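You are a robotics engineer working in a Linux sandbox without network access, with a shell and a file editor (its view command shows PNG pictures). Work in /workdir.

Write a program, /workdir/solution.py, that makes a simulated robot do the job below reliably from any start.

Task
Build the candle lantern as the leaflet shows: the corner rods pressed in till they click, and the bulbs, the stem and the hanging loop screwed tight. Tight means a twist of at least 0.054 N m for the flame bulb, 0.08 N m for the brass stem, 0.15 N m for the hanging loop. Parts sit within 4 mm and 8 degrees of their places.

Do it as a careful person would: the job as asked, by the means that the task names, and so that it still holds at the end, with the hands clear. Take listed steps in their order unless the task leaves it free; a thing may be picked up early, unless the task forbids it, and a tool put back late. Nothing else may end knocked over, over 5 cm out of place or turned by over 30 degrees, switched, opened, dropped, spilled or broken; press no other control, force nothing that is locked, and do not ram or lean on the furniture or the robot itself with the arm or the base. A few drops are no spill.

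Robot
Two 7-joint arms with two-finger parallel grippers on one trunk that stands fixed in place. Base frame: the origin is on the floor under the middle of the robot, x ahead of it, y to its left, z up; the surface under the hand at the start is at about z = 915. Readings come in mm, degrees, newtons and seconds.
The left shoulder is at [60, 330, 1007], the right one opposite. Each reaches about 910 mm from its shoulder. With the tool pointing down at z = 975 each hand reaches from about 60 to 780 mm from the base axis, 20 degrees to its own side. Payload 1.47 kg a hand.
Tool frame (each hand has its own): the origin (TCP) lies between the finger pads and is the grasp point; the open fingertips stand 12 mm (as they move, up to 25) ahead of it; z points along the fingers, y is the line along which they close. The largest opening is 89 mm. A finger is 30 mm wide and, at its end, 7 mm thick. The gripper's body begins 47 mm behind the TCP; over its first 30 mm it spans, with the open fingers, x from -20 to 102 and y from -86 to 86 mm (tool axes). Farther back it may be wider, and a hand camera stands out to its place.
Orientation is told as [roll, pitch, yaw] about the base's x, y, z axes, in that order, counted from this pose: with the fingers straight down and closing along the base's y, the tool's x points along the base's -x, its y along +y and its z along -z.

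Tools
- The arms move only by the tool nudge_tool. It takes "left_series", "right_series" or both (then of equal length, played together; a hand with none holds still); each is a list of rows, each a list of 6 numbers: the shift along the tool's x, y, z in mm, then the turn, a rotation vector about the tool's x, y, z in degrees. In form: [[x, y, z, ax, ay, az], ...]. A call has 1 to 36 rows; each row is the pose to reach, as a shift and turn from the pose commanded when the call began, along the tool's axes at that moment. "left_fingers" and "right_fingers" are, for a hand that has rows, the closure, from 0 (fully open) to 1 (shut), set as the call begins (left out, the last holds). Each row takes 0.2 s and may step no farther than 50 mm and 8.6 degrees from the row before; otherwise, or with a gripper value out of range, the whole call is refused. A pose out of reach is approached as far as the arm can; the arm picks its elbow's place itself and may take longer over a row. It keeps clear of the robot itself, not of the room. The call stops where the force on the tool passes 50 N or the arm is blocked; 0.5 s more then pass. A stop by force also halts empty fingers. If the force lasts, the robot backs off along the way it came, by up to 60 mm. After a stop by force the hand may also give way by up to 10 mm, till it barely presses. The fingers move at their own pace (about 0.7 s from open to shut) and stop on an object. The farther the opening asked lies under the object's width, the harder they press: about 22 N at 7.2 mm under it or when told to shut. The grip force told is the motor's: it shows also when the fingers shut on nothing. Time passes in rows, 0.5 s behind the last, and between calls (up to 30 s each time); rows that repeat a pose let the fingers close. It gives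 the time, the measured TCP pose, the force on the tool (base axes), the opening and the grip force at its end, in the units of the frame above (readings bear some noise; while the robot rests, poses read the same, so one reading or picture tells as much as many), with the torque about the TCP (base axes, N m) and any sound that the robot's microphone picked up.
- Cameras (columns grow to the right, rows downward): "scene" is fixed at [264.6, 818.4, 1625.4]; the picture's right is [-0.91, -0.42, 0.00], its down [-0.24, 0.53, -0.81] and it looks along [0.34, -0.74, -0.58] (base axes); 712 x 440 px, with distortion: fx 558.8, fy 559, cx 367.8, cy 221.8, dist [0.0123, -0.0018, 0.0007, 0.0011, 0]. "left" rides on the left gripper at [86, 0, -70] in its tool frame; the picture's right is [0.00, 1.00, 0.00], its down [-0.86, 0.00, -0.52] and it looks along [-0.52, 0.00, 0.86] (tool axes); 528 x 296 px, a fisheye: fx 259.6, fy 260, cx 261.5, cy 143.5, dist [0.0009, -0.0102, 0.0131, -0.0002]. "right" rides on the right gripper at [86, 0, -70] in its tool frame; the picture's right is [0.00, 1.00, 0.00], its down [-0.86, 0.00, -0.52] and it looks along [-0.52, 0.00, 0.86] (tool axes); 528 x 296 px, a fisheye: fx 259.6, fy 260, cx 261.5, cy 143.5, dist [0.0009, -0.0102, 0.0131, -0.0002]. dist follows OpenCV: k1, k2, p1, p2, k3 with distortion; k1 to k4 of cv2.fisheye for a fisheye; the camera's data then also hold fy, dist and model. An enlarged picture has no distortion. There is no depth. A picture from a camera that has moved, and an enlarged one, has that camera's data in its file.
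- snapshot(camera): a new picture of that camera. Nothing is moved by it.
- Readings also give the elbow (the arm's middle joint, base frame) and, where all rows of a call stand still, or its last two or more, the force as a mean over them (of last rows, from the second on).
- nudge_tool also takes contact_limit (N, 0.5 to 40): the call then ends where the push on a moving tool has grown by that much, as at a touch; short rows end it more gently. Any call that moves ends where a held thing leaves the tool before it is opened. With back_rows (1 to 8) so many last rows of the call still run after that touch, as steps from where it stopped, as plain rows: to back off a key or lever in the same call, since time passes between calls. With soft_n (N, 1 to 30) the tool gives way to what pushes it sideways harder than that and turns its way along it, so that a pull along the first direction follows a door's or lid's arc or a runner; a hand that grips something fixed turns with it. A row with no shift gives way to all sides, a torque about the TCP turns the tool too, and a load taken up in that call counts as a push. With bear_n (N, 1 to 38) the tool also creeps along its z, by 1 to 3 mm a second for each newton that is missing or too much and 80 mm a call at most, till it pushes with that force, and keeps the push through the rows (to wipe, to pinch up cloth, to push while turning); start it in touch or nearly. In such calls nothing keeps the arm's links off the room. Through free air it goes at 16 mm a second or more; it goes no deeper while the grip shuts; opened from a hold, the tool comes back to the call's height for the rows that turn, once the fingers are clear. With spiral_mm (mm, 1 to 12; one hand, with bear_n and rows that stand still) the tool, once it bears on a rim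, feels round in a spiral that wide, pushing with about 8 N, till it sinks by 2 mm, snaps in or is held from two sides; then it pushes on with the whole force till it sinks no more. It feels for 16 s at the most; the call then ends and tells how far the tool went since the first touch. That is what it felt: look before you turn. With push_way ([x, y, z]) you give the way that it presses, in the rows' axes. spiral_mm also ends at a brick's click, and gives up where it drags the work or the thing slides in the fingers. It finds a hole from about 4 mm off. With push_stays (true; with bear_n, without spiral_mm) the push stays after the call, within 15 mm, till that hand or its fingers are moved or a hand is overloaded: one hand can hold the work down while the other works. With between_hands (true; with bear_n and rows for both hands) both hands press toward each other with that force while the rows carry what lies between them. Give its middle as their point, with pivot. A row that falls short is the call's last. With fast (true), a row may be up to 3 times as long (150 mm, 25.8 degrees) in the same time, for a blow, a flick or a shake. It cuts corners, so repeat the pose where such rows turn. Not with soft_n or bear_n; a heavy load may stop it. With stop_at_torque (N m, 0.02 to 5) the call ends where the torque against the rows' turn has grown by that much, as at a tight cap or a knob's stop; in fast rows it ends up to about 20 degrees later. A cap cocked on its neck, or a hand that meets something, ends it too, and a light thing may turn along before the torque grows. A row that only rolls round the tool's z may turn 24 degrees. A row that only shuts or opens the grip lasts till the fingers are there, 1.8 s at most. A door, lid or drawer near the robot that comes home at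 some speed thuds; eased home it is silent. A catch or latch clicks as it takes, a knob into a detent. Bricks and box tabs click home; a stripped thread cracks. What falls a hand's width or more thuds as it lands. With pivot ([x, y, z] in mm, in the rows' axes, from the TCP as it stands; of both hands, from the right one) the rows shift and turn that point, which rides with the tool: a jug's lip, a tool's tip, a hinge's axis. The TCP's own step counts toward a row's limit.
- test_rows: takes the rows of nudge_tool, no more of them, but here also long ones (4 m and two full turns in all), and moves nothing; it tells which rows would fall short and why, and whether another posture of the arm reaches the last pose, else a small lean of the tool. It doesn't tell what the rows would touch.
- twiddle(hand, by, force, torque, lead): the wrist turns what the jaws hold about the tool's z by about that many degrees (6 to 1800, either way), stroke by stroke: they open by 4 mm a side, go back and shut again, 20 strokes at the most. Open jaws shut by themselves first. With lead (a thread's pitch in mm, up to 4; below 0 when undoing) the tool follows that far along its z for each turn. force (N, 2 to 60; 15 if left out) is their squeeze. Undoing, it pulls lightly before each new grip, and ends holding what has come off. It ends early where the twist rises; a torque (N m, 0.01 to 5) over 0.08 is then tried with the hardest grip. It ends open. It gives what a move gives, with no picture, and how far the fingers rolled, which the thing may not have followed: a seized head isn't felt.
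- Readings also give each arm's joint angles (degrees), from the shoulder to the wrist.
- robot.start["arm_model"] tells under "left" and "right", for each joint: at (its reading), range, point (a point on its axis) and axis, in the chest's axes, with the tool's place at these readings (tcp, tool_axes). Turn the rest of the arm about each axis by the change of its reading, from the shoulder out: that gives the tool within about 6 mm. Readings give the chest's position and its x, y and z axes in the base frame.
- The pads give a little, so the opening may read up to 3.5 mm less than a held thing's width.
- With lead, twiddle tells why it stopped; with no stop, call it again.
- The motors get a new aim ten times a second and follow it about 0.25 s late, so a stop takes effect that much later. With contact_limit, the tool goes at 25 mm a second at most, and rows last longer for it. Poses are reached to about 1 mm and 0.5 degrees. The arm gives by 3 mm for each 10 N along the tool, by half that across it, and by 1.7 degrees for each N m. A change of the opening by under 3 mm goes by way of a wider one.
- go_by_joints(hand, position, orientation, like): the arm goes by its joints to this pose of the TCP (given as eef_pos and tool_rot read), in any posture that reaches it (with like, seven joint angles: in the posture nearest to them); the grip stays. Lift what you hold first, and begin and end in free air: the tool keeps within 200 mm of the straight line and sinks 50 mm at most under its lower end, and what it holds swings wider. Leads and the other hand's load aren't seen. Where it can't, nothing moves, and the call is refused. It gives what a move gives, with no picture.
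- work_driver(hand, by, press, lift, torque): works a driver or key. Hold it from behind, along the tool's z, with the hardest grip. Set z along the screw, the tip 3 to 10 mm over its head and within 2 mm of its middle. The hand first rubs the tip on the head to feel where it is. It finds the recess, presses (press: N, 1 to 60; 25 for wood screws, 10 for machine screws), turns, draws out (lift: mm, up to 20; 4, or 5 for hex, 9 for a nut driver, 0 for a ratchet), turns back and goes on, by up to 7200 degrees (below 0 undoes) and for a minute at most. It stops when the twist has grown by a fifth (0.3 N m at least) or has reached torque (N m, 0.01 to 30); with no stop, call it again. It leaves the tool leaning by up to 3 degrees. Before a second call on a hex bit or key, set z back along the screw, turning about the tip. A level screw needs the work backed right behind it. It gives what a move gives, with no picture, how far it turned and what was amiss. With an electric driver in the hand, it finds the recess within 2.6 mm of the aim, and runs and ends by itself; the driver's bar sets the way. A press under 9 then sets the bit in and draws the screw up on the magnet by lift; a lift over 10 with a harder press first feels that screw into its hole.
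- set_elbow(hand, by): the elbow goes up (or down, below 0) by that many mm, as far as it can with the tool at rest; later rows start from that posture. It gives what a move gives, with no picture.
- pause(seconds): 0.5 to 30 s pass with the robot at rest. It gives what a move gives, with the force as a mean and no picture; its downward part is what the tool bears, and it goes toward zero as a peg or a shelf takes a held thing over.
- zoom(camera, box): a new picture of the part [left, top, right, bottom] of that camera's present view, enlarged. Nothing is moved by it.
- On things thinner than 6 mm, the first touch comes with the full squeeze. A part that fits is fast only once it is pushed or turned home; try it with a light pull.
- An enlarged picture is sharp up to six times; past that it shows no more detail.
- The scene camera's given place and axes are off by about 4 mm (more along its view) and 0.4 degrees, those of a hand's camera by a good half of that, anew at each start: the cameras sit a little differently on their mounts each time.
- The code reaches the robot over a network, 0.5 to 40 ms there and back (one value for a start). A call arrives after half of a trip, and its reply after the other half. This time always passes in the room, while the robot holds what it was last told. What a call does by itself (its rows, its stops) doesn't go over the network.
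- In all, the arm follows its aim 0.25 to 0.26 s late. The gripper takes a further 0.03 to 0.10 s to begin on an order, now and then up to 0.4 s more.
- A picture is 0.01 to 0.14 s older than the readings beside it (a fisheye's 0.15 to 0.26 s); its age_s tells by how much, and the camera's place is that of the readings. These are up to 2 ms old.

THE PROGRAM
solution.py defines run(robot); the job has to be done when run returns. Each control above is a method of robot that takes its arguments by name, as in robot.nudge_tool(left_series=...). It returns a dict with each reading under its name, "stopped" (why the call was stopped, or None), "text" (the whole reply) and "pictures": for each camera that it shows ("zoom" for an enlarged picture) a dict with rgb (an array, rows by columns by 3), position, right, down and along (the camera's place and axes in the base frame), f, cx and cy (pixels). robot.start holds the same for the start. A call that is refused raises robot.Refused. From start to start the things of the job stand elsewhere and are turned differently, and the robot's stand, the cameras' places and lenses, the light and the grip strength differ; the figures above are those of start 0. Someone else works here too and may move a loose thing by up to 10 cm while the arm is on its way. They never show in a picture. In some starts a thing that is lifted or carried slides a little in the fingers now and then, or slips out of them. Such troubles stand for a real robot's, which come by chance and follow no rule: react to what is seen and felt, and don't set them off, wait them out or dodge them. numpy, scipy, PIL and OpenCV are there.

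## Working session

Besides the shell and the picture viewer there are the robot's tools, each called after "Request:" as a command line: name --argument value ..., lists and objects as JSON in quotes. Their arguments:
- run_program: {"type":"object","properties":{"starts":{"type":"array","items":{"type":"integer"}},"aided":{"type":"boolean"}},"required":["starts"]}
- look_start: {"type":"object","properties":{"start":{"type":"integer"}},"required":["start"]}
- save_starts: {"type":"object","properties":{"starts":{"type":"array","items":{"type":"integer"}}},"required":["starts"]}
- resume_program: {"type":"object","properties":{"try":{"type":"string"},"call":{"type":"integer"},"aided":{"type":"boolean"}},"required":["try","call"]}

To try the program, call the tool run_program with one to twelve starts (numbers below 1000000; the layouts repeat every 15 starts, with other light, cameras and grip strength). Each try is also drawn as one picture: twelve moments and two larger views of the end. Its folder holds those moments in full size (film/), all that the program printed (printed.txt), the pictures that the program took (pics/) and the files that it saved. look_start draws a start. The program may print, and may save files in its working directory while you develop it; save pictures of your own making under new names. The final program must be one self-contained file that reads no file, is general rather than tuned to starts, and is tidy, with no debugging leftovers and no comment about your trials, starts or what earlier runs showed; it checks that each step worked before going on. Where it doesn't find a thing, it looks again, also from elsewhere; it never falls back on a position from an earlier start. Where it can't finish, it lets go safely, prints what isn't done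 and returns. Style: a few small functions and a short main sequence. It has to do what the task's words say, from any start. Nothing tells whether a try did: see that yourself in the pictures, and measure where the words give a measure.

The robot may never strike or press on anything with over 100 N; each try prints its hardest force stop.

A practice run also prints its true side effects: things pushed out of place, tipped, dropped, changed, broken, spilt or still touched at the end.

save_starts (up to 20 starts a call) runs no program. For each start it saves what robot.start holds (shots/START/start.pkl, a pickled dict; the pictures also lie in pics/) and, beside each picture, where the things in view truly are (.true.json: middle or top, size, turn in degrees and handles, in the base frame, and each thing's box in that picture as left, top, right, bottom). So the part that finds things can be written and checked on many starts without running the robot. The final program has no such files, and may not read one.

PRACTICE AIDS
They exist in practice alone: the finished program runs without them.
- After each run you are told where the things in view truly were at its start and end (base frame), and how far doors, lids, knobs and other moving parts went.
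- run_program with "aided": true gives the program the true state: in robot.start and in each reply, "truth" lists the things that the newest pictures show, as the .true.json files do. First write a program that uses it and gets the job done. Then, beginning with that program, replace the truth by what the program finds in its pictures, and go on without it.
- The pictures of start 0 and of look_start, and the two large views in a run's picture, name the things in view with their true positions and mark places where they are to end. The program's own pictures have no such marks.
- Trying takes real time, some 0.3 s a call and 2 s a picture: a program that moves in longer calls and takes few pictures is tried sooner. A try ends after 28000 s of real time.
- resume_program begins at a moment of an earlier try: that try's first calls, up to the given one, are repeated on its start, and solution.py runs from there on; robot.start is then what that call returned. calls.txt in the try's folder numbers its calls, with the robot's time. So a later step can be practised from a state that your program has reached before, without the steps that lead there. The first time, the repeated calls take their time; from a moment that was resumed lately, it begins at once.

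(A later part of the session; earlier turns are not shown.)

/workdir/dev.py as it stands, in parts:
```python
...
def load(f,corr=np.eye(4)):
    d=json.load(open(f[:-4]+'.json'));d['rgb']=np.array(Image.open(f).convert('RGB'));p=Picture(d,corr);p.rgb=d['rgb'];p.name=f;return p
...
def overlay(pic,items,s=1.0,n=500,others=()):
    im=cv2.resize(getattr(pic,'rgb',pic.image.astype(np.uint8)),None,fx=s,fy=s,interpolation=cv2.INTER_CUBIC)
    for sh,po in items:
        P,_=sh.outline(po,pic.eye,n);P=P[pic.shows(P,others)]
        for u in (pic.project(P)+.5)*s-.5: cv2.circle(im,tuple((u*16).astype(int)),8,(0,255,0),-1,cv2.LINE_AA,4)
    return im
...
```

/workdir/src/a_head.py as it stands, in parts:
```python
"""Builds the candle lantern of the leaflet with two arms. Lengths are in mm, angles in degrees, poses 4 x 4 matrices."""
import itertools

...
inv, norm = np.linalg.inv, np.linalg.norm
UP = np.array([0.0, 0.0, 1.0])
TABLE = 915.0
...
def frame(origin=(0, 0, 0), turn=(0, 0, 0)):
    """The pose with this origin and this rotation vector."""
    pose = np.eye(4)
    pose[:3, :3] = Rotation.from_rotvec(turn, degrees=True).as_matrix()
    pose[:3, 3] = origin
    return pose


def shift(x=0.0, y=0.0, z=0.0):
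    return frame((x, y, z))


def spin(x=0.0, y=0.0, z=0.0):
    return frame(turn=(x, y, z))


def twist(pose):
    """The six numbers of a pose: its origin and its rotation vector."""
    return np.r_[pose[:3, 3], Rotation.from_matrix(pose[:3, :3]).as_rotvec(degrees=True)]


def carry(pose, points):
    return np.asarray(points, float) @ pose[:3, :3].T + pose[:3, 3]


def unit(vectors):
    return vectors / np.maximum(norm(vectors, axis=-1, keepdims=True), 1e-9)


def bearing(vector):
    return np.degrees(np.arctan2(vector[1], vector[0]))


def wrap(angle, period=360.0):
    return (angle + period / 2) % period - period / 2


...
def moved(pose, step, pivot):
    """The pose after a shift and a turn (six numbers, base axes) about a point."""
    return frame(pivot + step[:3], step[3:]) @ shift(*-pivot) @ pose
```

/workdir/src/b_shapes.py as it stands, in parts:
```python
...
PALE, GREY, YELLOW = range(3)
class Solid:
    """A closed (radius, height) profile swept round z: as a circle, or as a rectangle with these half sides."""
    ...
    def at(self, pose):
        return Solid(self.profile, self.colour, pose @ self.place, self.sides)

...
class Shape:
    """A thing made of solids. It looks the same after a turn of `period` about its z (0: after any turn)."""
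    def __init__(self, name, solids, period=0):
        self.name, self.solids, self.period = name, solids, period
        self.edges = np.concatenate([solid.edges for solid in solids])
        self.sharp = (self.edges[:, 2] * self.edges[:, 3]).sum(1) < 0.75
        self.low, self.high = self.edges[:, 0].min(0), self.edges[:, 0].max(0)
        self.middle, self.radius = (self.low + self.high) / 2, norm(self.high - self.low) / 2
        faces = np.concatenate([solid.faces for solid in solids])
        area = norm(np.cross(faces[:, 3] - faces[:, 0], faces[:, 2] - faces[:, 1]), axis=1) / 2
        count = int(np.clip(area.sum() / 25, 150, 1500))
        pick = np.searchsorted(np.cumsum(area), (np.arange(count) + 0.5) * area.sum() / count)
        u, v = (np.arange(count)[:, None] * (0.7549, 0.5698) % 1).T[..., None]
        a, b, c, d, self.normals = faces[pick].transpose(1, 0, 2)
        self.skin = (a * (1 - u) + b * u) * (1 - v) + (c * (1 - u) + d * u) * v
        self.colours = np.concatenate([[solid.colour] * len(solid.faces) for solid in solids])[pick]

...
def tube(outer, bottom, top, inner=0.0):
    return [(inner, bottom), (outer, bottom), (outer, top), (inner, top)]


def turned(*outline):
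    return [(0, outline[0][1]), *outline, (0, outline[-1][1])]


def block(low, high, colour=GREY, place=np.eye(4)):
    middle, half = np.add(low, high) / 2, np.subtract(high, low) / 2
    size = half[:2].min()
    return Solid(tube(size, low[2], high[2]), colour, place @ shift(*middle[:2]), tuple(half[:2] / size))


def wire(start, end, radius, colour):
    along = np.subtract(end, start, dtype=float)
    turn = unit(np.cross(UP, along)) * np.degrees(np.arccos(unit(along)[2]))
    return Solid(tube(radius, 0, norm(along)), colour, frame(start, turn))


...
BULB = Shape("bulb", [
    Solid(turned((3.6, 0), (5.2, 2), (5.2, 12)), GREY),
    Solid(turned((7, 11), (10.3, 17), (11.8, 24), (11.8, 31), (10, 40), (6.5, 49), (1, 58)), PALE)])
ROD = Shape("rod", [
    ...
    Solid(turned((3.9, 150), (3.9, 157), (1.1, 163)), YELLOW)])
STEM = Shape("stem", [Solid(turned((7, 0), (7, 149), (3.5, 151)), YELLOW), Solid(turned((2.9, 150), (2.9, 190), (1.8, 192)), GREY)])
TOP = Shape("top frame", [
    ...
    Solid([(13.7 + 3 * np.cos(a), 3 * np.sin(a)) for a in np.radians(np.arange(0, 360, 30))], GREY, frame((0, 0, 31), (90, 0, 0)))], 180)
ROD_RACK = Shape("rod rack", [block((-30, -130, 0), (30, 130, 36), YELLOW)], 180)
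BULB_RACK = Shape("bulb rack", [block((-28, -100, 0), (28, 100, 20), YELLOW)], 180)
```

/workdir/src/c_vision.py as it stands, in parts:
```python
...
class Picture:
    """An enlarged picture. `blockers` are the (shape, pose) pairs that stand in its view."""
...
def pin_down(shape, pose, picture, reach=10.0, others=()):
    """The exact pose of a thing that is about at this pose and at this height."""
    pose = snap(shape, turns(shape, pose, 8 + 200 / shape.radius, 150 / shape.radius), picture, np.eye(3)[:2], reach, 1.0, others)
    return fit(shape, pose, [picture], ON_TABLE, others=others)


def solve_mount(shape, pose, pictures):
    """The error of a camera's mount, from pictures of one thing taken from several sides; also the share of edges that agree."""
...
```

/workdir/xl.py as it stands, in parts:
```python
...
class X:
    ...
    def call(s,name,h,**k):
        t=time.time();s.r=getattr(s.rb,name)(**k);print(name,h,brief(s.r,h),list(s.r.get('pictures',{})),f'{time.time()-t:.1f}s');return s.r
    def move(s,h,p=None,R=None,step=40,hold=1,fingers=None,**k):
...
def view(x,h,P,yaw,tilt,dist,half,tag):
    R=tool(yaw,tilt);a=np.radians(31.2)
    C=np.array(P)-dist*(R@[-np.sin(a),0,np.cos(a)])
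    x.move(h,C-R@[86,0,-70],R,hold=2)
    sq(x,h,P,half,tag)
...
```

```bash
cd /workdir && cat > truth.py <<'E'
import json,glob
SH={'lantern base':'base','brass spacer':'spacer','candle arm cross':'cross','candle sleeve':'sleeve','flame bulb':'bulb','corner rod':'rod','arched top frame':'top','brass rosette':'ros'}
def truth(s):
    out=[]
    for f in glob.glob(f'/workdir/shots/{s}/pics/*.true.json'):
        for t in json.load(open(f))['things']:
            k=(SH.get(t['name'],t['name']),*t['centre'],t['yaw'],t['tilt'])
            if k not in out: out.append(k)
    return sorted(out)
if __name__=='__main__':
    for s in range(15):
        T=truth(s)+[t for k in (15,30) for t in (truth(s+k) if s+k<35 else []) if t not in truth(s)]
        T=sorted(set(T));o={}
        for n,x,y,z,yaw,tilt in T:o.setdefault(n,[]).append(f"({x:.0f},{y:.0f}"+(f",{yaw:.0f}°" if n in('base',) else '')+(f",T{tilt},z{z:.0f},{yaw:.0f}°" if tilt>3 else '')+")")
        print(s,' '.join(n+''.join(v) for n,v in o.items()))
E
python3 truth.py
```

```text
0 base(600,50,-171°) bulb(389,66,T96,z934,35°)(413,-68)(469,49)(491,-214) cross(676,362) rod(596,-131)(601,-180)(606,-230) ros(385,61) sleeve(324,-123)(344,124)(534,-293)(754,-149) spacer(586,245) top(440,296)
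1 base(616,57,82°)(616,58,82°) bulb(338,-276)(390,-67)(489,-325)(507,-263)(508,-262) cross(662,321) rod(695,-223)(696,-173)(697,-124)(698,-123) ros(480,30) sleeve(391,33)(471,-57)(487,-128)(581,-360)(581,-359) spacer(494,198) top(432,357)(433,357)
2 base(519,131,-144°) bulb(326,167)(330,-93)(369,8)(502,-170) cross(662,366) rod(625,-181)(635,-132)(646,-83) ros(686,168) sleeve(355,-178)(667,17)(758,-232)(770,-67) spacer(744,132) top(464,378)
3 base(654,-26,67°) bulb(336,-364,T96,z926,-79°)(368,-162)(501,-369)(501,-368)(513,-264) cross(664,307) rod(592,-305)(592,-255)(592,-205) ros(518,-83) sleeve(331,-244)(331,-243)(403,-69)(403,-68)(520,-183)(698,-260) spacer(506,0)(506,1) top(455,290)
4 base(522,114,168°) bulb(305,97)(324,-113)(529,-105)(713,78) cross(614,398) rod(630,-153)(630,-103)(631,-53) ros(332,218) sleeve(346,-27)(371,95)(482,259)(754,-180) spacer(604,253) top(420,412)
5 base(530,119,-89°) bulb(328,-6)(385,251)(418,14)(532,-224) cross(670,373) rod(599,-36)(607,-85)(615,-135) ros(362,188) sleeve(328,-197)(390,-265)(482,-118)(704,42) spacer(669,151) top(501,368)
6 base(542,40,-89°) bulb(296,62)(478,184,T96,z926,97°)(535,-88)(582,-289) cross(631,358) rod(651,-151)(652,-251)(652,-201) ros(397,156) sleeve(509,-197)(582,-79)(583,-204)(753,-11) spacer(693,-36) top(436,288)
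7 base(622,30,-80°) bulb(340,-149)(354,-47)(544,-97)(721,-260) cross(681,252) rod(640,-225)(640,-175)(640,-125) ros(453,140) sleeve(423,-11)(457,-360)(492,-132)(540,-357) spacer(343,177) top(450,349)
8 base(624,222,85°) bulb(345,150)(503,13)(504,-71)(697,-78) cross(657,496) rod(611,-87)(613,-37)(614,13) ros(350,230) sleeve(298,109)(330,-148)(485,-174)(767,-1) spacer(403,149) top(441,512)
9 base(579,-24,-102°) bulb(495,-362)(497,122)(562,-238)(742,39) cross(666,260) rod(669,-264)(678,-214)(688,-165) ros(358,-84) sleeve(342,-400)(350,-245)(430,-110)(551,-327) spacer(662,141) top(451,268)
10 base(625,37,-73°) bulb(382,43)(473,53)(550,-288)(809,-131) cross(712,309) rod(622,-157)(625,-207)(628,-257) ros(768,63) sleeve(454,-44)(493,-363)(540,-129)(790,-2) spacer(533,184) top(530,344)
11 base(455,135,80°) bulb(326,-89)(332,-205)(514,-91)(682,212) cross(661,357) rod(627,-110)(642,-62)(658,-15) ros(744,128) sleeve(347,4)(475,-255)(499,6)(578,102) spacer(671,159) top(471,398)
12 base(514,94,-102°) bulb(333,-36)(333,-35)(512,-127)(513,-323)(521,-181) cross(659,378)(659,379) rod(623,-144)(623,-143)(625,-94)(625,-93)(626,-44) ros(539,229) sleeve(344,143)(344,144)(355,-264)(518,-258)(732,88) spacer(603,231) top(405,339)
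13 base(521,26,-91°) bulb(335,-219)(502,-260)(546,-184)(799,-123) cross(617,262) rod(635,-208)(635,-158)(635,-108) ros(667,9) sleeve(451,-352)(515,-142)(521,-360)(749,-125) spacer(360,22) top(421,209)
14 base(550,71,-92°) bulb(433,142)(521,-193)(521,-192)(572,-138)(726,-148) cross(676,231)(676,232) rod(643,-219)(644,-169)(645,-119)(646,-119) ros(325,-145) sleeve(385,17)(424,-72)(424,-72)(543,-252)(671,54)(671,55) spacer(711,120) top(415,332)(416,332)
```

```bash
cd /workdir && python3 - <<'E'
import pickle
s=pickle.load(open('shots/4/start.pkl','rb'))
print(s.keys())
m=s['arm_model']
print(type(m), m.keys())
import json
print(json.dumps(m['right'],default=lambda o:o.tolist())[:1800])
E
ls v | head -50
```

```text
dict_keys(['stopped', 'text', 'time', 'left_eef_pos', 'left_tool_rot', 'left_ft_force', 'left_moment', 'left_opening', 'left_grip_force', 'left_joint angles', 'left_elbow', 'right_eef_pos', 'right_tool_rot', 'right_ft_force', 'right_moment', 'right_opening', 'right_grip_force', 'right_joint angles', 'right_elbow', 'chest position', 'chest axes', 'pictures', 'arm_model'])
<class 'dict'> dict_keys(['left', 'right'])
{"at": [-39.81, -7.86, -0.83, 83.48, -0.12, 104.37, 139.34], "range": [[-175.0, 175.0], [-116.0, 118.0], [-175.0, 175.0], [-3.0, 181.0], [-175.0, 175.0], [-95.0, 178.0], [-175.0, 175.0]], "point": [[60.0, -330.0, 0.0], [60.0, -330.0, 0.0], [29.2, -304.4, 290.2], [68.7, -338.2, 297.4], [305.7, -542.0, 457.5], [305.7, -542.0, 457.5], [363.3, -591.5, 360.6]], "axis": [[0.0, 0.0, 1.0], [0.6402, 0.7682, 0.0], [-0.105, 0.0875, 0.9906], [0.6512, 0.7589, 0.002], [0.7348, -0.6312, 0.2483], [0.6516, 0.7586, 0.0], [0.0001, -0.0001, -1.0]], "slides": [false, false, false, false, false, false, false], "tcp": [363.3, -591.5, 210.8], "tool_axes": [[-1.0, 0.0, -0.0001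], [0.0, 1.0, -0.0001], [0.0001, -0.0001, -1.0]]}
a.png
b.png
c.png
```

```bash
cd /workdir && python3 - <<'E'
import re
s=open('src/b_shapes.py').read()
s=s.replace('''    Solid(turned((7, 11), (10.3, 17), (11.8, 24), (11.8, 31), (10, 40), (6.5, 49), (1, 58)), PALE)])''','''    Solid(turned((5.5, 9), (10, 15.5), (11.8, 22), (11.9, 30), (9.7, 41), (5.5, 51), (1.2, 58)), PALE)])''')
s=s.replace("Solid(turned((3.6, 0), (5.2, 2), (5.2, 12)), GREY)","Solid(turned((3.6, 0), (5.2, 2), (5.2, 10)), GREY)")
s=s.replace("turned((7, 0), (7, 149), (3.5, 151)), YELLOW), Solid(turned((2.9, 150), (2.9, 190), (1.8, 192))","turned((7, 0), (7, 142), (3.5, 144)), YELLOW), Solid(turned((2.9, 143), (2.9, 182), (1.8, 184))")
s=s.replace("block((-30, -130, 0), (30, 130, 36)","block((-32, -130, 0), (32, 130, 38)").replace("block((-28, -100, 0), (28, 100, 20)","block((-27, -98, 0), (27, 98, 20)")
s=s.replace('''        self.colours = np''','''        self.cloud = np.concatenate([self.skin, self.edges[::3, 0]])
        self.colours = np''')
open('src/b_shapes.py','w').write(s)
E
cat > src/d_room.py <<'E'


# ---------------------------------------------------------------- room for the hands

class Thing:
    def __init__(self, shape, pose):
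        self.shape, self.pose = shape, pose

    def __iter__(self):
        return iter((self.shape, self.pose))

    @property
    def middle(self):
        return carry(self.pose, self.shape.middle)


class Relief:
    """The heights of the things on the table, widened by each of the gaps."""
    CELL, CORNER, SIZE = 2.0, np.array([100.0, -700.0]), (480, 700)
    GAPS = (2, 4, 6, 9, 12, 16, 22, 30)

    def __init__(self, things):
        heights = np.zeros(self.SIZE, np.float32)
        for shape, pose in things:
            points = carry(pose, shape.cloud)
            np.maximum.at(heights, self.cells(points), points[:, 2])
        self.layers = [cv2.dilate(heights, cv2.getStructuringElement(cv2.MORPH_ELLIPSE, (gap + 1 | 1,) * 2)) + gap for gap in self.GAPS]

    def cells(self, points):
        return tuple(np.clip(((points[:, :2] - self.CORNER) / self.CELL).astype(int), 0, np.subtract(self.SIZE, 1)).T)

    def gap(self, points):
        """How far the points keep from all things."""
        cells, clear = self.cells(points), -1
        for gap, layer in zip(self.GAPS, self.layers):
            if (points[:, 2] < layer[cells]).any() or points[:, 2].min() < TABLE + 1:
                break
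            clear = gap
        return clear

    def rise(self, points):
        """How far the points have to go up to keep the widest gap."""
        return max((self.layers[-1][self.cells(points)] - points[:, 2]).max(), TABLE + self.GAPS[-1] - points[:, 2].min(), 0)


def fingertip(opening):
    """How far the fingertips stand ahead of the TCP."""
    return np.interp(opening, (0, 13, 31, 53, 89), (24, 25, 24.5, 22, 12))


@functools.cache
def gripper(opening):
    """The shape of the fingers at an opening, in the tool frame."""
    tip, pad = fingertip(opening), opening / 2
    elbow = [np.interp(opening, (0, 13, 31, 53, 89), values) for values in ((51, 58, 66, 74, 86), (-42, -43, -47, -55, -70))]
    finger = [block((-15.5, pad, tip - 41), (15.5, pad + 7, tip)), block((-8, pad, tip - 41), (8, pad + 13.5, tip - 10)),
              block((-14, pad, tip - 55), (14, pad + 16, tip - 36)), block((-14, elbow[0] - 25, elbow[1] - 25), (14, elbow[0], elbow[1] + 5)),
              *[wire((x, pad + 8, tip - 45), (x, elbow[0] - 8, elbow[1] - 3), 8, GREY) for x in (-7, 7)]]
    return Shape("fingers", [solid.at(spin(z=turn)) for turn in (0, 180) for solid in finger])


HAND_BODY = Shape("hand", [
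    block((-25, -52, -80), (25, 52, -47)), block((-38, -52, -160), (38, 52, -75)), block((-58, -18, -122), (-30, 18, -80)),
    block((70, -17, -104), (114, 17, -60)), block((30, -17, -135), (80, 17, -85)), Solid(tube(46, -290, -160), GREY)])
BALL = unit(np.array(list(itertools.product((-1, -0.4, 0.4, 1), (-1, -0.4, 0.4, 1), (-1, -0.4, 0.3)))))


def aimed(point, heading, tilt=0.0):
    """The tool pose at a point, with the camera toward the heading and the fingers tilted that way."""
    return frame(point, (0, 0, heading)) @ spin(x=180) @ spin(y=tilt)


class Arm:
    """Where an arm can go and what room it takes."""
    UPPER, FORE, WRIST, CRANK = 297.6, 351.2, 246.8, 76.0

    def __init__(self, shoulder):
        self.shoulder = np.array(shoulder, float)

    def wrist(self, pose):
        behind = pose[:3, 3] - self.WRIST * pose[:3, 2]
        home = self.shoulder - behind
        return behind + self.CRANK * unit(home - (home @ pose[:3, 2]) * pose[:3, 2])

    def slack(self, pose):
        """How much farther the arm could stretch."""
        return self.UPPER + self.FORE - norm(self.wrist(pose) - self.shoulder)

    def winding(self, pose):
        """How far the camera is turned from pointing away from the shoulder."""
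        outward = pose[:3, 3] - self.WRIST * pose[:3, 2] - self.shoulder
        side = np.cross(UP, outward)
        ahead = np.cross(pose[:3, 2], side)
        return np.degrees(np.arctan2(pose[:3, 0] @ unit(np.cross(ahead, pose[:3, 2])), pose[:3, 0] @ unit(ahead)))

    def links(self, pose):
        """Points on the wrist and the forearm."""
        wrist = self.wrist(pose)
        span, along = min(norm(wrist - self.shoulder), self.UPPER + self.FORE), unit(wrist - self.shoulder)
        part = (span ** 2 + self.UPPER ** 2 - self.FORE ** 2) / (2 * span)
        elbow = self.shoulder + part * along + np.sqrt(max(self.UPPER ** 2 - part ** 2, 0)) * unit(UP - along[2] * along)
        centres = np.linspace(wrist, elbow, 9)
        return (centres[:, None] + 48 * BALL).reshape(-1, 3)

    def bulk(self, pose, opening):
        """Points on the fingers, the hand and the arm."""
        return np.concatenate([carry(pose, gripper(round(opening)).skin[::2]), carry(pose, HAND_BODY.skin), self.links(pose)])

    def leaned(self, pose, slack=12.0):
        """The pose, with the fingers leaned outward as far as the arm needs to reach it."""
        axis = unit(np.cross(pose[:3, 3] - self.shoulder, UP))
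        for angle in range(0, 70, 2):
            result = moved(pose, np.r_[0, 0, 0, angle * axis], pose[:3, 3])
            if self.slack(result) >= slack:
                break
        return result

    def between(self, start, end):
        """Poses along the straight way between two, turning the way that the last joint allows."""
        leans, headings = [], []
        for pose in (start, end):
            swing = Rotation.align_vectors(pose[:3, 2], -UP)[0]
            leans.append(swing.as_rotvec(degrees=True))
            azimuth = bearing(pose[:3, 3] - self.shoulder)
            headings.append(azimuth + wrap(bearing(swing.inv().apply(pose[:3, 0])) - azimuth))
        turn = abs(headings[1] - headings[0]) + norm(leans[1] - leans[0])
        count = int(max(norm(end[:3, 3] - start[:3, 3]) / 20, turn / 4)) + 2
        return [frame(point, swing) @ aimed((0, 0, 0), heading) for point, swing, heading
                in zip(np.linspace(start[:3, 3], end[:3, 3], count), np.linspace(*leans, count), np.linspace(*headings, count))]

    def route(self, start, end, relief, bulk):
        """A way from one pose to another: up, across clear of all things, and down. `bulk` gives the points that move."""
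        poses = self.between(start, end)
        heights = np.array([pose[2, 3] for pose in poses])
        for number, pose in enumerate(poses):
            while (rise := relief.rise(bulk(self.leaned(shift(z=heights[number] - pose[2, 3]) @ pose)))) > 1 and heights[number] < TABLE + 520:
                heights[number] += min(rise + 1, 25)
        heights = ndimage.maximum_filter1d(heights, 3)
        heights = np.minimum(np.maximum.accumulate(heights), np.maximum.accumulate(heights[::-1])[::-1])
        way = [shift(z=height - pose[2, 3]) @ pose for height, pose in zip(heights, poses)]
        up, down = (np.linspace(a, b, int(abs(a[2, 3] - b[2, 3]) / 20) + 2)[1:-1] for a, b in ((start, way[0]), (way[-1], end)))
        return [self.leaned(pose, min(12.0, self.slack(start), self.slack(end))) for pose in (*up, *way, *down)] + [end]


def paced(start, poses, stride=45.0, turn=8.0):
    """Evenly spaced poses along a way, near enough to each other for the rows of a call."""
    poses = [start, *poses]
    steps = [twist(inv(a) @ b) for a, b in zip(poses, poses[1:])]
    marks = np.cumsum([0] + [max(norm(step[:3]) / stride, norm(step[3:]) / turn) + 1e-9 for step in steps])
    result = []
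    for mark in np.linspace(0, marks[-1], int(marks[-1]) + 2)[1:]:
        number = min(np.searchsorted(marks, mark) - 1, len(steps) - 1)
        part = steps[number] * (mark - marks[number]) / (marks[number + 1] - marks[number])
        result.append(poses[number] @ frame(part[:3], part[3:]))
    return result
E
cat > src/e_hand.py <<'E'


# ---------------------------------------------------------------- hands

class Trouble(Exception):
    """A step did not work."""


CAMERA = frame((86, 0, -70)) @ spin(y=-31.2) @ spin(z=90)
LENS, LENS_CENTRE, LENS_SIZE = 260.0, np.array([261.5, 143.5]), np.array([528, 296])


class Hand(Arm):
    """An arm with its gripper and its camera. `load` is the thing it holds, with its pose in the tool frame."""

    def __init__(self, bench, side):
        super().__init__(np.add(bench.reading["arm_model"][side]["point"][0], bench.reading["chest position"]))
        self.bench, self.side, self.mount, self.load = bench, side, np.eye(4), None
        given = bench.reading["pictures"][side]
        self.lens, self.lens_centre = given["f"], np.array([given["cx"], given["cy"]])

    def read(self, name):
        return np.array(self.bench.reading[f"{self.side}_{name}"], float)

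    @property
    def pose(self):
        pose = frame(self.read("eef_pos"))
        pose[:3, :3] = Rotation.from_euler("xyz", self.read("tool_rot"), degrees=True).as_matrix() * (-1, 1, -1)
        return pose

    @property
    def opening(self):
        return float(self.read("opening"))

    def follow(self, poses, opening=None, **options):
        """Plays the poses as rows; tells why the hand stopped, if it did."""
        if opening is not None:
            options[f"{self.side}_fingers"] = float(np.interp(opening, (0, 12.7, 31.2, 52.7, 89), (1, 0.85, 0.65, 0.4, 0)))
        for part in np.array_split(np.array(poses), (len(poses) + 35) // 36):
            here = inv(self.pose)
            reply = self.bench.call("nudge_tool", **{f"{self.side}_series": [twist(here @ pose).tolist() for pose in part]}, **options)
            if reply["stopped"]:
                break
        return reply["stopped"]

    def slide(self, goal, stride=45.0, **options):
        return self.follow(paced(self.pose, [goal], stride), **options)

    def settle(self, goal, within=0.25):
        for _ in range(4):
            miss = twist(inv(self.pose) @ goal)
            if norm(miss[:3]) < within and norm(miss[3:]) < within:
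                break
            self.slide(goal)

    def grip(self, opening):
        self.follow([self.pose] * 2, opening)

    def travel(self, goal, opening=None):
        """Goes to a pose over all that stands on the table."""
        def bulk(pose):
            held = [carry(pose @ self.load.pose, self.load.shape.cloud)] if self.load else []
            return np.concatenate([self.bulk(pose, max(self.opening, opening or 0)), *held])

        way = self.route(self.pose, goal, Relief(self.bench.things), bulk)
        if stop := self.follow(paced(self.pose, way) + [goal], opening):
            raise Trouble(f"the {self.side} hand was stopped on its way: {stop}")

    def look(self, point, radius):
        """An enlarged picture of a ball round a point."""
        x, y, z = carry(inv(self.pose @ CAMERA), point)
        middle = self.lens_centre + self.lens * np.arctan2(np.hypot(x, y), z) * unit(np.array([x, y]))
        middle, half = np.clip(middle, 25, LENS_SIZE - 25), self.lens * np.arctan(radius / norm([x, y, z]))
        box = np.clip([middle - half, middle + half], 0, LENS_SIZE).astype(int)
        data = self.bench.call("zoom", camera=self.side, box=box.ravel().tolist())["pictures"]["zoom"]
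        return Picture(data, self.mount, [(gripper(round(self.opening)), self.pose)])


def viewpoint(point, heading, tilt, distance):
    """The tool pose from which the camera has a point in the middle of its view."""
    turn = aimed((0, 0, 0), heading, tilt) @ CAMERA
    return aimed(point - carry(turn, (0, 0, distance)), heading, tilt)
E
sed -i 's/^import itertools/import functools\nimport itertools/' src/a_head.py
python3 - <<'E'
import sys;sys.path.insert(0,'/workdir')
from dev import *
print(CAMERA)
a=Arm((60,-330,1007))
p=aimed((363.3,-591.5,1217),180)
print(a.wrist(p),a.winding(p),a.slack(p))
for h in (0,45,-45,90):print(h,a.winding(aimed((600,-330,950),h)),a.winding(aimed((600,-330,950),h,30)))
print(len(gripper(31).skin),len(HAND_BODY.skin))
s=pickle.load(open('shots/4/start.pkl','rb'));print({k:v for k,v in s['pictures']['left'].items() if k!='rgb'})
E
```

```text
[[  0.    -0.86  -0.52  86.  ]
 [  1.     0.     0.     0.  ]
 [  0.    -0.52   0.86 -70.  ]
 [  0.     0.     0.     1.  ]]
[ 305.74 -541.87 1463.8 ] -139.2326580852984 88.49247311248405
0 -6.0312740626271134e-15 3.5083546492674368e-15
45 45.00000000000001 51.991258217507166
-45 -45.00000000000001 -51.99125821750718
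90 89.99999999999999 104.78173868858568
1465 1500
{'position': array([ 269.5,  166.4, 1242.2]), 'right': array([-0.,  1.,  0.]), 'down': array([0.86, 0.  , 0.52]), 'along': array([ 0.52,  0.  , -0.86]), 'f': 259.6, 'cx': 261.5, 'cy': 143.5, 'fy': 260.0, 'dist': array([ 0.  , -0.01,  0.01, -0.  ]), 'model': 'fisheye', 'age_s': 0.251}
```

```bash
cd /workdir && cat > xb.py <<'E'
import sys;sys.path.insert(0,'/workdir')
from dev import *
from truth import truth
SHP={'base':BASE,'spacer':SPACER,'cross':CROSS,'sleeve':SLEEVE,'bulb':BULB,'rod':ROD,'top':TOP,'ros':ROSETTE}
def extra(r): return ' | '.join(l for l in r['text'].split('\n') if not l.startswith(('left_','right_','chest','time','left joints','right joints')) and l.strip())
class XB:
    def __init__(s,robot,start):
        s.robot,s.reading,s.things=robot,dict(robot.start),[]
        s0=pickle.load(open(f'/workdir/shots/{start}/start.pkl','rb'))
        for k in ('arm_model','pictures'): s.reading[k]=s0[k]
        s.L,s.R=Hand(s,'left'),Hand(s,'right');s.n=0;s.start=start
        for n,x,y,z,yaw,tilt in truth(start):
            s.things.append(Thing(SHP[n],shift(x,y,TABLE+8*(n=='rod'))@spin(z=yaw)))
    def call(s,name,**k):
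        r=getattr(s.robot,name)(**k);s.reading.update({a:b for a,b in r.items() if a!='pictures'});s.n+=1;s.last=r;return r
    def say(s,h,tag=''):
        p=h.pose;print(f"[{s.n}] {tag} t={s.reading['time']} p={p[:3,3]} r={h.read('tool_rot')} F={h.read('ft_force')} M={h.read('moment')} o={h.opening} g={h.read('grip_force')} {extra(s.last)}")
    def save(s,tag): pickle.dump(([(t.shape.name,t.pose) for t in s.things],s.L.mount,s.R.mount),open(f'/workdir/v/state_{s.start}_{tag}.pkl','wb'))
    def load(s,tag):
        T,s.L.mount,s.R.mount=pickle.load(open(f'/workdir/v/state_{s.start}_{tag}.pkl','rb'))
        N={v.name:v for v in globals().values() if isinstance(v,Shape)}
        s.things=[Thing(N[n],p) for n,p in T]
    def get(s,shape,near=None):
        c=[t for t in s.things if t.shape is shape]
        return c[0] if near is None else min(c,key=lambda t:norm(t.pose[:2,3]-near))
def az(h,p): return bearing(np.asarray(p)[:3]-h.shoulder)
def ps(p): return f"{p[:3,3]-(0,0,TABLE)} rot {twist(p)[3:]}"
def calibrate(b,h,thing):
    pics=[]
    for w,tilt,d,off in ((100,0,240,0),(40,25,280,-70),(0,10,180,0),(-50,-5,290,70),(-100,15,220,0)):
        g=h.leaned(viewpoint(thing.middle,az(h,thing.middle)+w,tilt,d)@shift(0,off))
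        h.travel(g);pics.append(h.look(thing.middle,thing.shape.radius+10))
    h.mount,thing.pose,share=solve_mount(thing.shape,thing.pose,pics)
    print('mount',twist(h.mount),ps(thing.pose),share)
def park(h):
    h.travel(aimed(h.shoulder+(230,130*np.sign(h.shoulder[1]),230),30*np.sign(h.shoulder[1])))
def best_heading(b,h,thing,z,opening,cands,tilt=0):
    rel=Relief([t for t in b.things if t is not thing]);pt=carry(thing.pose,(0,0,z))
    sc=[(min(rel.gap(h.bulk(aimed(pt,c,tilt),opening)),16)-abs(wrap(c-az(h,pt)))/100,c) for c in cands if abs(wrap(c-az(h,pt)))<140]
    return max(sc)
def pick(b,h,thing,z,width,opening,tilt=0,cands=None,squeeze=None,lift=50):
    yaw=bearing(thing.pose[:3,0])
    g,c=best_heading(b,h,thing,z,opening,yaw+np.arange(0,360,thing.shape.period or 15) if cands is None else cands,tilt)
    top=thing.shape.high[2]
    h.travel(aimed(carry(thing.pose,(0,0,top+55)),c,tilt),opening)
    pic=h.look(thing.middle,thing.shape.radius+15)
    thing.pose,share=pin_down(thing.shape,thing.pose,pic)
    if thing.shape.period: c+=wrap(bearing(thing.pose[:3,0])-yaw)
    print('pick',thing.shape.name,ps(thing.pose),round(share,2),'gap',g)
    goal=aimed(carry(thing.pose,(0,0,z)),c,tilt)
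    h.settle(shift(z=top+30-z)@goal,.5);h.slide(goal,20);h.settle(goal)
    h.grip(max(width-(squeeze or 10),0));b.say(h,'gripped')
    b.things.remove(thing);h.load=Thing(thing.shape,inv(h.pose)@thing.pose)
    h.slide(shift(z=lift)@h.pose,20);b.call('pause',seconds=.5);b.say(h,'lifted')
def aim(b,h,target,seat,hover,heading=None,radius=None,others=()):
    """seat: pose of part in target frame. hover above, look, return tool goal at seat"""
    sh=h.load.shape;want=target.pose@seat
    cands=[want@spin(z=a)@inv(h.load.pose) for a in np.arange(0,360,sh.period or 15)]
    rel=Relief([t for t in b.things if t is not target])
    k=int(np.argmax([min(rel.gap(h.bulk(g,h.opening+10)),12)-abs(h.winding(g)-(heading or 0))/100 for g in cands]))
    seat=seat@spin(z=k*(sh.period or 15))
    h.travel(shift(z=hover)@cands[k]);h.settle(shift(z=hover)@cands[k],.5)
    held=h.pose@h.load.pose
    pic=h.look(carry(target.pose@seat,(0,0,hover/2)),radius or target.shape.radius)
    held2,s1=fit(sh,held,[pic],(2,.5,.5,.3,2,.5),axes=h.pose[:3,:3])
    oth=[(sh,held2),*others]
    tp,s2=pin_down(target.shape,target.pose,pic,5,oth)
    tp,s2=fit(target.shape,tp,[pic],(3,3,2,.1,.1,2),others=oth)
    print('aim',sh.name,'slip',twist(inv(h.pose)@held2)-twist(h.load.pose) if 0 else twist(inv(held)@held2),round(s1,2),'target',ps(tp),round(s2,2))
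    Image.fromarray(overlay(pic,[(sh,held2),(target.shape,tp)])).save(f'aim_{b.n}.png')
    target.pose=tp;h.load.pose=inv(h.pose)@held2
    goal=h.pose.copy();goal[:3,3]+=(tp@seat)[:3,3]-held2[:3,3]
    if sh.period: goal=moved(goal,np.r_[0,0,0,0,0,wrap(bearing((tp@seat)[:3,0])-bearing(held2[:3,0]),sh.period)],(tp@seat)[:3,3])
    return goal
def release(b,h,opening,up=60):
    t=Thing(h.load.shape,h.pose@h.load.pose);b.things.append(t);h.load=None
    h.grip(opening);h.slide(shift(z=up)@h.pose,30);return t
def foot(h,target): return carry(inv(target.pose),(h.pose@h.load.pose)[:3,3])
E
cat > solution.py <<'E'
import sys;sys.path.insert(0,'/workdir')
from xb import *
def run(robot):
    b=XB(robot,4);h=b.L
    park(b.R);b.say(b.R,'parked')
    base=b.get(BASE);calibrate(b,h,base)
    b.call('pause',seconds=.5);b.say(h,'empty')
    pick(b,h,base,52,12,40,lift=12)
    h.slide(shift(-10,30,0)@h.pose,10);h.slide(shift(z=-16)@h.pose,4,contact_limit=5);b.say(h,'down')
    base=release(b,h,40);base.pose[2,3]=TABLE
    pick(b,h,b.get(SPACER),30,30,50)
    g=aim(b,h,base,shift(z=9),80)
    h.settle(shift(z=66)@g);h.slide(shift(z=-3)@g,5,contact_limit=6);b.say(h,'spacer in');print(foot(h,base))
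    release(b,h,45)
    pick(b,h,b.get(CROSS),30,26,42)
    b.save('a')
E
```

```text
(no output)
```

Request:
run_program --starts '[4]' --aided true

```text
start 4: the program ran to its end; ended at 82 s after 68 calls; force stops 1, the hardest at 54 N; side effects: lantern cross is still touched; picture: runs/009_start4/film.png
truly, at the start (base frame, mm): lantern base middle [522.0, 114.0, 951.0], turned 168.0 degrees; brass spacer middle [604.0, 253.0, 926.0], turned -86.0 degrees; candle arm cross middle [614.0, 398.0, 945.0], turned -88.0 degrees; candle sleeve middle [482.0, 259.0, 937.0], turned -160.0 degrees; candle sleeve middle [346.0, -27.0, 937.0], turned -31.0 degrees; candle sleeve middle [371.0, 95.0, 937.0], turned -177.0 degrees; candle sleeve middle [754.0, -180.0, 937.0], turned -163.0 degrees; arched top frame middle [420.0, 412.0, 945.0], turned -140.0 degrees; brass rosette middle [332.0, 218.0, 919.0], turned 140.0 degrees; flame bulb middle [713.0, 78.0, 944.0], turned -175.0 degrees; corner rod middle [631.0, -53.0, 1004.0], turned 180.0 degrees; flame bulb middle [305.0, 97.0, 944.0], turned 147.0 degrees; corner rod middle [630.0, -103.0, 1004.0], turned 180.0 degrees; flame bulb middle [324.0, -113.0, 944.0], turned 94.0 degrees; corner rod middle [630.0, -153.0, 1004.0], turned 180.0 degrees; flame bulb middle [529.0, -105.0, 944.0], turned 23.0 degrees
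truly, at the end (base frame, mm): lantern base middle [512.0, 145.0, 951.0], turned 168.0 degrees; brass spacer middle [512.0, 146.0, 935.0], turned -169.0 degrees; candle arm cross middle [613.0, 398.0, 979.0], turned -88.0 degrees; candle sleeve middle [482.0, 259.0, 937.0], turned -160.0 degrees; candle sleeve middle [346.0, -27.0, 937.0], turned -31.0 degrees; candle sleeve middle [371.0, 95.0, 937.0], turned -177.0 degrees; candle sleeve middle [754.0, -180.0, 937.0], turned -163.0 degrees; arched top frame middle [420.0, 412.0, 945.0], turned -140.0 degrees; brass rosette middle [332.0, 218.0, 919.0], turned 140.0 degrees; flame bulb middle [713.0, 78.0, 944.0], turned -175.0 degrees; corner rod middle [631.0, -53.0, 1004.0], turned 180.0 degrees; flame bulb middle [305.0, 97.0, 944.0], turned 147.0 degrees; corner rod middle [630.0, -103.0, 1004.0], turned 180.0 degrees; flame bulb middle [324.0, -113.0, 944.0], turned 94.0 degrees; corner rod middle [630.0, -153.0, 1004.0], turned 180.0 degrees; flame bulb middle [529.0, -105.0, 944.0], turned 23.0 degrees
[1] parked t=4.6 p=[ 289.8 -460.7 1236.4] r=[  0.    0.  150.2] F=[ 0.3 -0.2  1.1] M=[0.   0.   0.02] o=89.0 g=0.0 
mount [ 0.54  0.    0.36 -0.28 -0.26  0.05] [523.01 114.15  -1.23] rot [ -0.14  -0.39 168.  ] 0.9144835892803372
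[12] empty t=23.0 p=[ 523.7  117.  1073.6] r=[-0.1 14.6 55.1] F=[-1.4  0.2 -0.6] M=[0. 0. 0.] o=88.6 g=0.0 
pick base [522.61 113.62  -1.23] rot [ -0.14  -0.39 167.77] 0.76 gap 15.870027056194376
[24] gripped t=35.0 p=[523.  113.2 965.7] r=[  0.   -0.2 168. ] F=[ 0.8 -0.6  0.3] M=[ 0.05 -0.02  0.03] o=12.3 g=28.0 
[26] lifted t=37.0 p=[522.1 113.7 978.3] r=[  0.   -0.3 167.9] F=[  0.2   0.4 -13. ] M=[ 0.02 -0.02  0.02] o=12.3 g=27.9 
[28] down t=40.1 p=[512.4 144.3 966.2] r=[  0.   -0.3 167.9] F=[  1.1  -0.9 -11.5] M=[-0.06 -0.05 -0.02] o=12.3 g=27.2 stopped in row 5 (left hand): the force on the tool changed by as much as was asked; the commanded pose now lies on the row's line, as far along as the tool got
pick spacer [605.37 253.4    0.  ] rot [  0.     0.   -85.72] 0.98 gap 15.429597975785068
[39] gripped t=51.1 p=[605.5 253.9 945.1] r=[  -0.1    0.1 -130.8] F=[0.5 0.9 0.2] M=[ 0.04 -0.02  0.01] o=30.0 g=23.6 
[41] lifted t=53.2 p=[607.2 254.8 993.1] r=[  -0.1    0.1 -130.8] F=[-0.2 -0.2 -0.2] M=[ 0.04 -0.02 -0.01] o=30.0 g=23.9 
aim spacer slip [ 0.47 -0.2  -0.93 -0.    0.17  0.02] 0.94 target [511.97 144.95  -0.55] rot [ -0.02  -0.42 167.83] 0.73
[52] spacer in t=65.5 p=[513.1 144.9 954.5] r=[ -0.2   0.3 152.6] F=[-0.4 -2.   4. ] M=[-0.03  0.07  0.01] o=29.5 g=23.3 
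[-0.22 -0.1   9.02]
pick cross [615.44 397.9    0.  ] rot [  0.     0.   -88.41] 0.73 gap 15.949971248919926
[66] gripped t=79.8 p=[618.4 398.2 956.8] r=[  -0.1    0.7 -178.4] F=[-2.3  0.3 19. ] M=[0.   0.04 0.01] o=26.0 g=25.2 stops so far: 1, the hardest at 54 N
[68] lifted t=82.0 p=[617.1 397.7 990.5] r=[   0.    -0.3 -178.4] F=[ 0.6  0.2 -2.7] M=[ 0.01 -0.03 -0.02] o=26.0 g=25.4 stops so far: 1, the hardest at 54 N
```

```bash
cd /workdir && cat > solution.py <<'E'
import sys;sys.path.insert(0,'/workdir')
from xb import *
def run(robot):
    b=XB(robot,4);h=b.L
    park(b.R)
    base=b.get(BASE);calibrate(b,h,base)
    pick(b,h,base,52,12,40,lift=12)
    h.slide(shift(-62,10,0)@h.pose,10);h.slide(shift(z=-18)@h.pose,4,contact_limit=15);b.say(h,'down')
    base=release(b,h,40);base.pose[2,3]=TABLE
    pick(b,h,b.get(SPACER),30,30,50)
    g=aim(b,h,base,shift(z=9),80)
    h.settle(shift(z=66)@g);h.slide(shift(z=-3)@g,5,contact_limit=6);b.say(h,'spacer in');print(foot(h,base))
    sp=release(b,h,45)
    pick(b,h,b.get(CROSS),42,26,35)
    g=aim(b,h,base,shift(z=31),70,others=[sp])
    h.settle(shift(z=44)@g);h.slide(shift(z=-3)@g,5,contact_limit=6);b.say(h,'cross in');print(foot(h,base))
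    cr=release(b,h,35)
    for near in ((482,259),(346,-27)):
        pick(b,h,b.get(SLEEVE,near),52,22,44)
        k=0 if near[0]>400 else 1
        g=aim(b,h,cr,SOCKETS[k]@shift(z=16),65)
        h.settle(shift(z=48)@g);h.slide(shift(z=-3)@g,5,contact_limit=6);b.say(h,'sleeve in');print(foot(h,cr))
        release(b,h,36)
    pick(b,h,b.get(BULB,(305,97)),44,24,46)
    g=aim(b,h,cr,SOCKETS[0]@shift(z=60),25)
    h.settle(shift(z=4)@g);h.slide(shift(z=-12)@g,2,contact_limit=4);b.say(h,'bulb in');print(foot(h,cr))
    b.save('b')
    for i in range(3):
        b.call('twiddle',hand='left',by=360,force=10,torque=0.065,lead=1.5);b.say(h,'twiddle')
    h.slide(shift(z=60)@h.pose);h.look(carry(cr.pose,(0,0,60)),70)
E
```

```text
(no output)
```

Request:
run_program --starts '[4]' --aided true

```text
start 4: the program crashed; ended at 82 s after 71 calls; force stops 0; side effects: none; picture: runs/010_start4/film.png
truly, at the start (base frame, mm): lantern base middle [522.0, 114.0, 951.0], turned 168.0 degrees; brass spacer middle [604.0, 253.0, 926.0], turned -86.0 degrees; candle arm cross middle [614.0, 398.0, 945.0], turned -88.0 degrees; candle sleeve middle [482.0, 259.0, 937.0], turned -160.0 degrees; candle sleeve middle [346.0, -27.0, 937.0], turned -31.0 degrees; candle sleeve middle [371.0, 95.0, 937.0], turned -177.0 degrees; candle sleeve middle [754.0, -180.0, 937.0], turned -163.0 degrees; arched top frame middle [420.0, 412.0, 945.0], turned -140.0 degrees; brass rosette middle [332.0, 218.0, 919.0], turned 140.0 degrees; flame bulb middle [713.0, 78.0, 944.0], turned -175.0 degrees; corner rod middle [631.0, -53.0, 1004.0], turned 180.0 degrees; flame bulb middle [305.0, 97.0, 944.0], turned 147.0 degrees; corner rod middle [630.0, -103.0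, 1004.0], turned 180.0 degrees; flame bulb middle [324.0, -113.0, 944.0], turned 94.0 degrees; corner rod middle [630.0, -153.0, 1004.0], turned 180.0 degrees; flame bulb middle [529.0, -105.0, 944.0], turned 23.0 degrees
truly, at the end (base frame, mm): lantern base middle [460.0, 124.0, 951.0], turned 168.0 degrees; brass spacer middle [461.0, 123.0, 935.0], turned -92.0 degrees; candle arm cross middle [613.0, 397.0, 945.0], turned -88.0 degrees; candle sleeve middle [482.0, 259.0, 937.0], turned -160.0 degrees; candle sleeve middle [346.0, -27.0, 937.0], turned -31.0 degrees; candle sleeve middle [365.0, 96.0, 937.0], turned -177.0 degrees; candle sleeve middle [754.0, -180.0, 937.0], turned -163.0 degrees; arched top frame middle [420.0, 412.0, 945.0], turned -140.0 degrees; brass rosette middle [332.0, 218.0, 919.0], turned 140.0 degrees; flame bulb middle [713.0, 78.0, 944.0], turned -175.0 degrees; corner rod middle [631.0, -53.0, 1004.0], turned 180.0 degrees; flame bulb middle [305.0, 97.0, 944.0], turned 147.0 degrees; corner rod middle [630.0, -103.0, 1004.0], turned 180.0 degrees; flame bulb middle [324.0, -113.0, 944.0], turned 94.0 degrees; corner rod middle [630.0, -153.0, 1004.0], turned 180.0 degrees; flame bulb middle [529.0, -105.0, 944.0], turned 23.0 degrees
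[ -0.11  -0.05 168.31] 0.9007220216606499
pick base [522.32 113.83  -1.57] rot [ -0.11  -0.05 168.31] 0.75 gap 15.867323479183566
[23] gripped t=34.1 p=[522.8 113.3 965.5] r=[  0.    0.  168.3] F=[0.1 1.8 0.4] M=[ 0.02 -0.05 -0.03] o=12.2 g=28.1 
[25] lifted t=36.1 p=[522.  113.6 977.3] r=[  0.    0.  168.3] F=[  0.2  -0.6 -12.1] M=[-0.01 -0.02  0.01] o=12.2 g=28.4 
[27] down t=39.9 p=[460.7 123.8 965.6] r=[  0.   -0.1 168.3] F=[ -0.3   0.6 -10.8] M=[0.01 0.04 0.  ] o=12.2 g=27.5 stopped in row 5 (left hand): the force on the tool changed by as much as was asked; the commanded pose now lies on the row's line, as far along as the tool got
pick spacer [605.26 253.84   0.  ] rot [  0.     0.   -87.61] 0.97 gap 15.970402024214932
[41] gripped t=52.5 p=[605.2 252.6 944.8] r=[ -0.4   0.  169.2] F=[ 0.1 -0.9 -0.4] M=[0.   0.04 0.  ] o=28.0 g=24.6 
[43] lifted t=54.6 p=[605.4 251.7 996.2] r=[ -0.2  -0.1 169.1] F=[-0.4  0.5 -1. ] M=[ 0.04 -0.01  0.  ] o=28.0 g=24.7 
aim spacer slip [ 0.13 -1.34 -0.59 -0.01  0.05  0.02] 0.91 target [460.51 124.75  -1.35] rot [  0.05  -0.07 168.5 ] 0.71
[54] spacer in t=66.2 p=[462.6 122.1 953.7] r=[ -0.2  -0.3 154.9] F=[-0.6  0.   0.9] M=[0.   0.01 0.05] o=27.7 g=24.8 stopped in row 14 (left hand): the force on the tool changed by as much as was asked; the commanded pose now lies on the row's line, as far along as the tool got
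[-1.16  1.12  9.67]
pick cross [615.84 398.06   0.  ] rot [  0.     0.   -88.13] 0.74 gap 15.949971248919926
[68] gripped t=78.9 p=[615.4 398.3 956.9] r=[   0.     0.1 -177.8] F=[-0.5 -0.7  1.3] M=[-0.05 -0.05  0.  ] o=26.1 g=25.8 
[70] lifted t=81.0 p=[ 614.9  398.2 1008.6] r=[   0.     0.  -177.7] F=[ 0.1  0.  -0.1] M=[ 0.03 -0.01  0.  ] o=16.3 g=0.1 
Traceback (most recent call last):
  File "solution.py", line 15, in run
    g=aim(b,h,base,shift(z=31),70,others=[sp])
  File "/workdir/xb.py", line 62, in aim
    h.travel(shift(z=hover)@cands[k]);h.settle(shift(z=hover)@cands[k],.5)
    ~~~~~~~~^^^^^^^^^^^^^^^^^^^^^^^^^
  File "/workdir/src/e_hand.py", line 67, in travel
    raise Trouble(f"the {self.side} hand was stopped on its way: {stop}")
dev.Trouble: the left hand was stopped on its way: stopped in row 1 (left hand): the held thing left the tool; the commanded pose is now the measured one
```

```bash
cd /workdir && sed -n 28,56p runs/010_start4/calls.txt | cut -c1-260; ls runs/010_start4
```

```text
28 41.2 s nudge_tool
29 42.3 s nudge_tool
30 44.1 s nudge_tool
31 44.1 s zoom
32 45.0 s nudge_tool
33 45.7 s nudge_tool
34 46.4 s nudge_tool
35 47.1 s nudge_tool
36 48.0 s nudge_tool
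37 48.7 s nudge_tool
38 49.4 s nudge_tool
39 50.1 s nudge_tool
40 50.9 s nudge_tool
41 52.5 s nudge_tool
42 53.6 s nudge_tool
43 54.6 s pause
44 56.6 s nudge_tool
45 57.3 s nudge_tool
46 58.0 s nudge_tool
47 58.7 s nudge_tool
48 59.4 s nudge_tool
49 59.4 s zoom
50 60.5 s nudge_tool
51 61.1 s nudge_tool
52 61.9 s nudge_tool
53 62.5 s nudge_tool
54 66.2 s nudge_tool
55 67.3 s nudge_tool
56 68.4 s nudge_tool
aim_49.png
calls.txt
film
film.png
pics
printed.txt
solution.py
```

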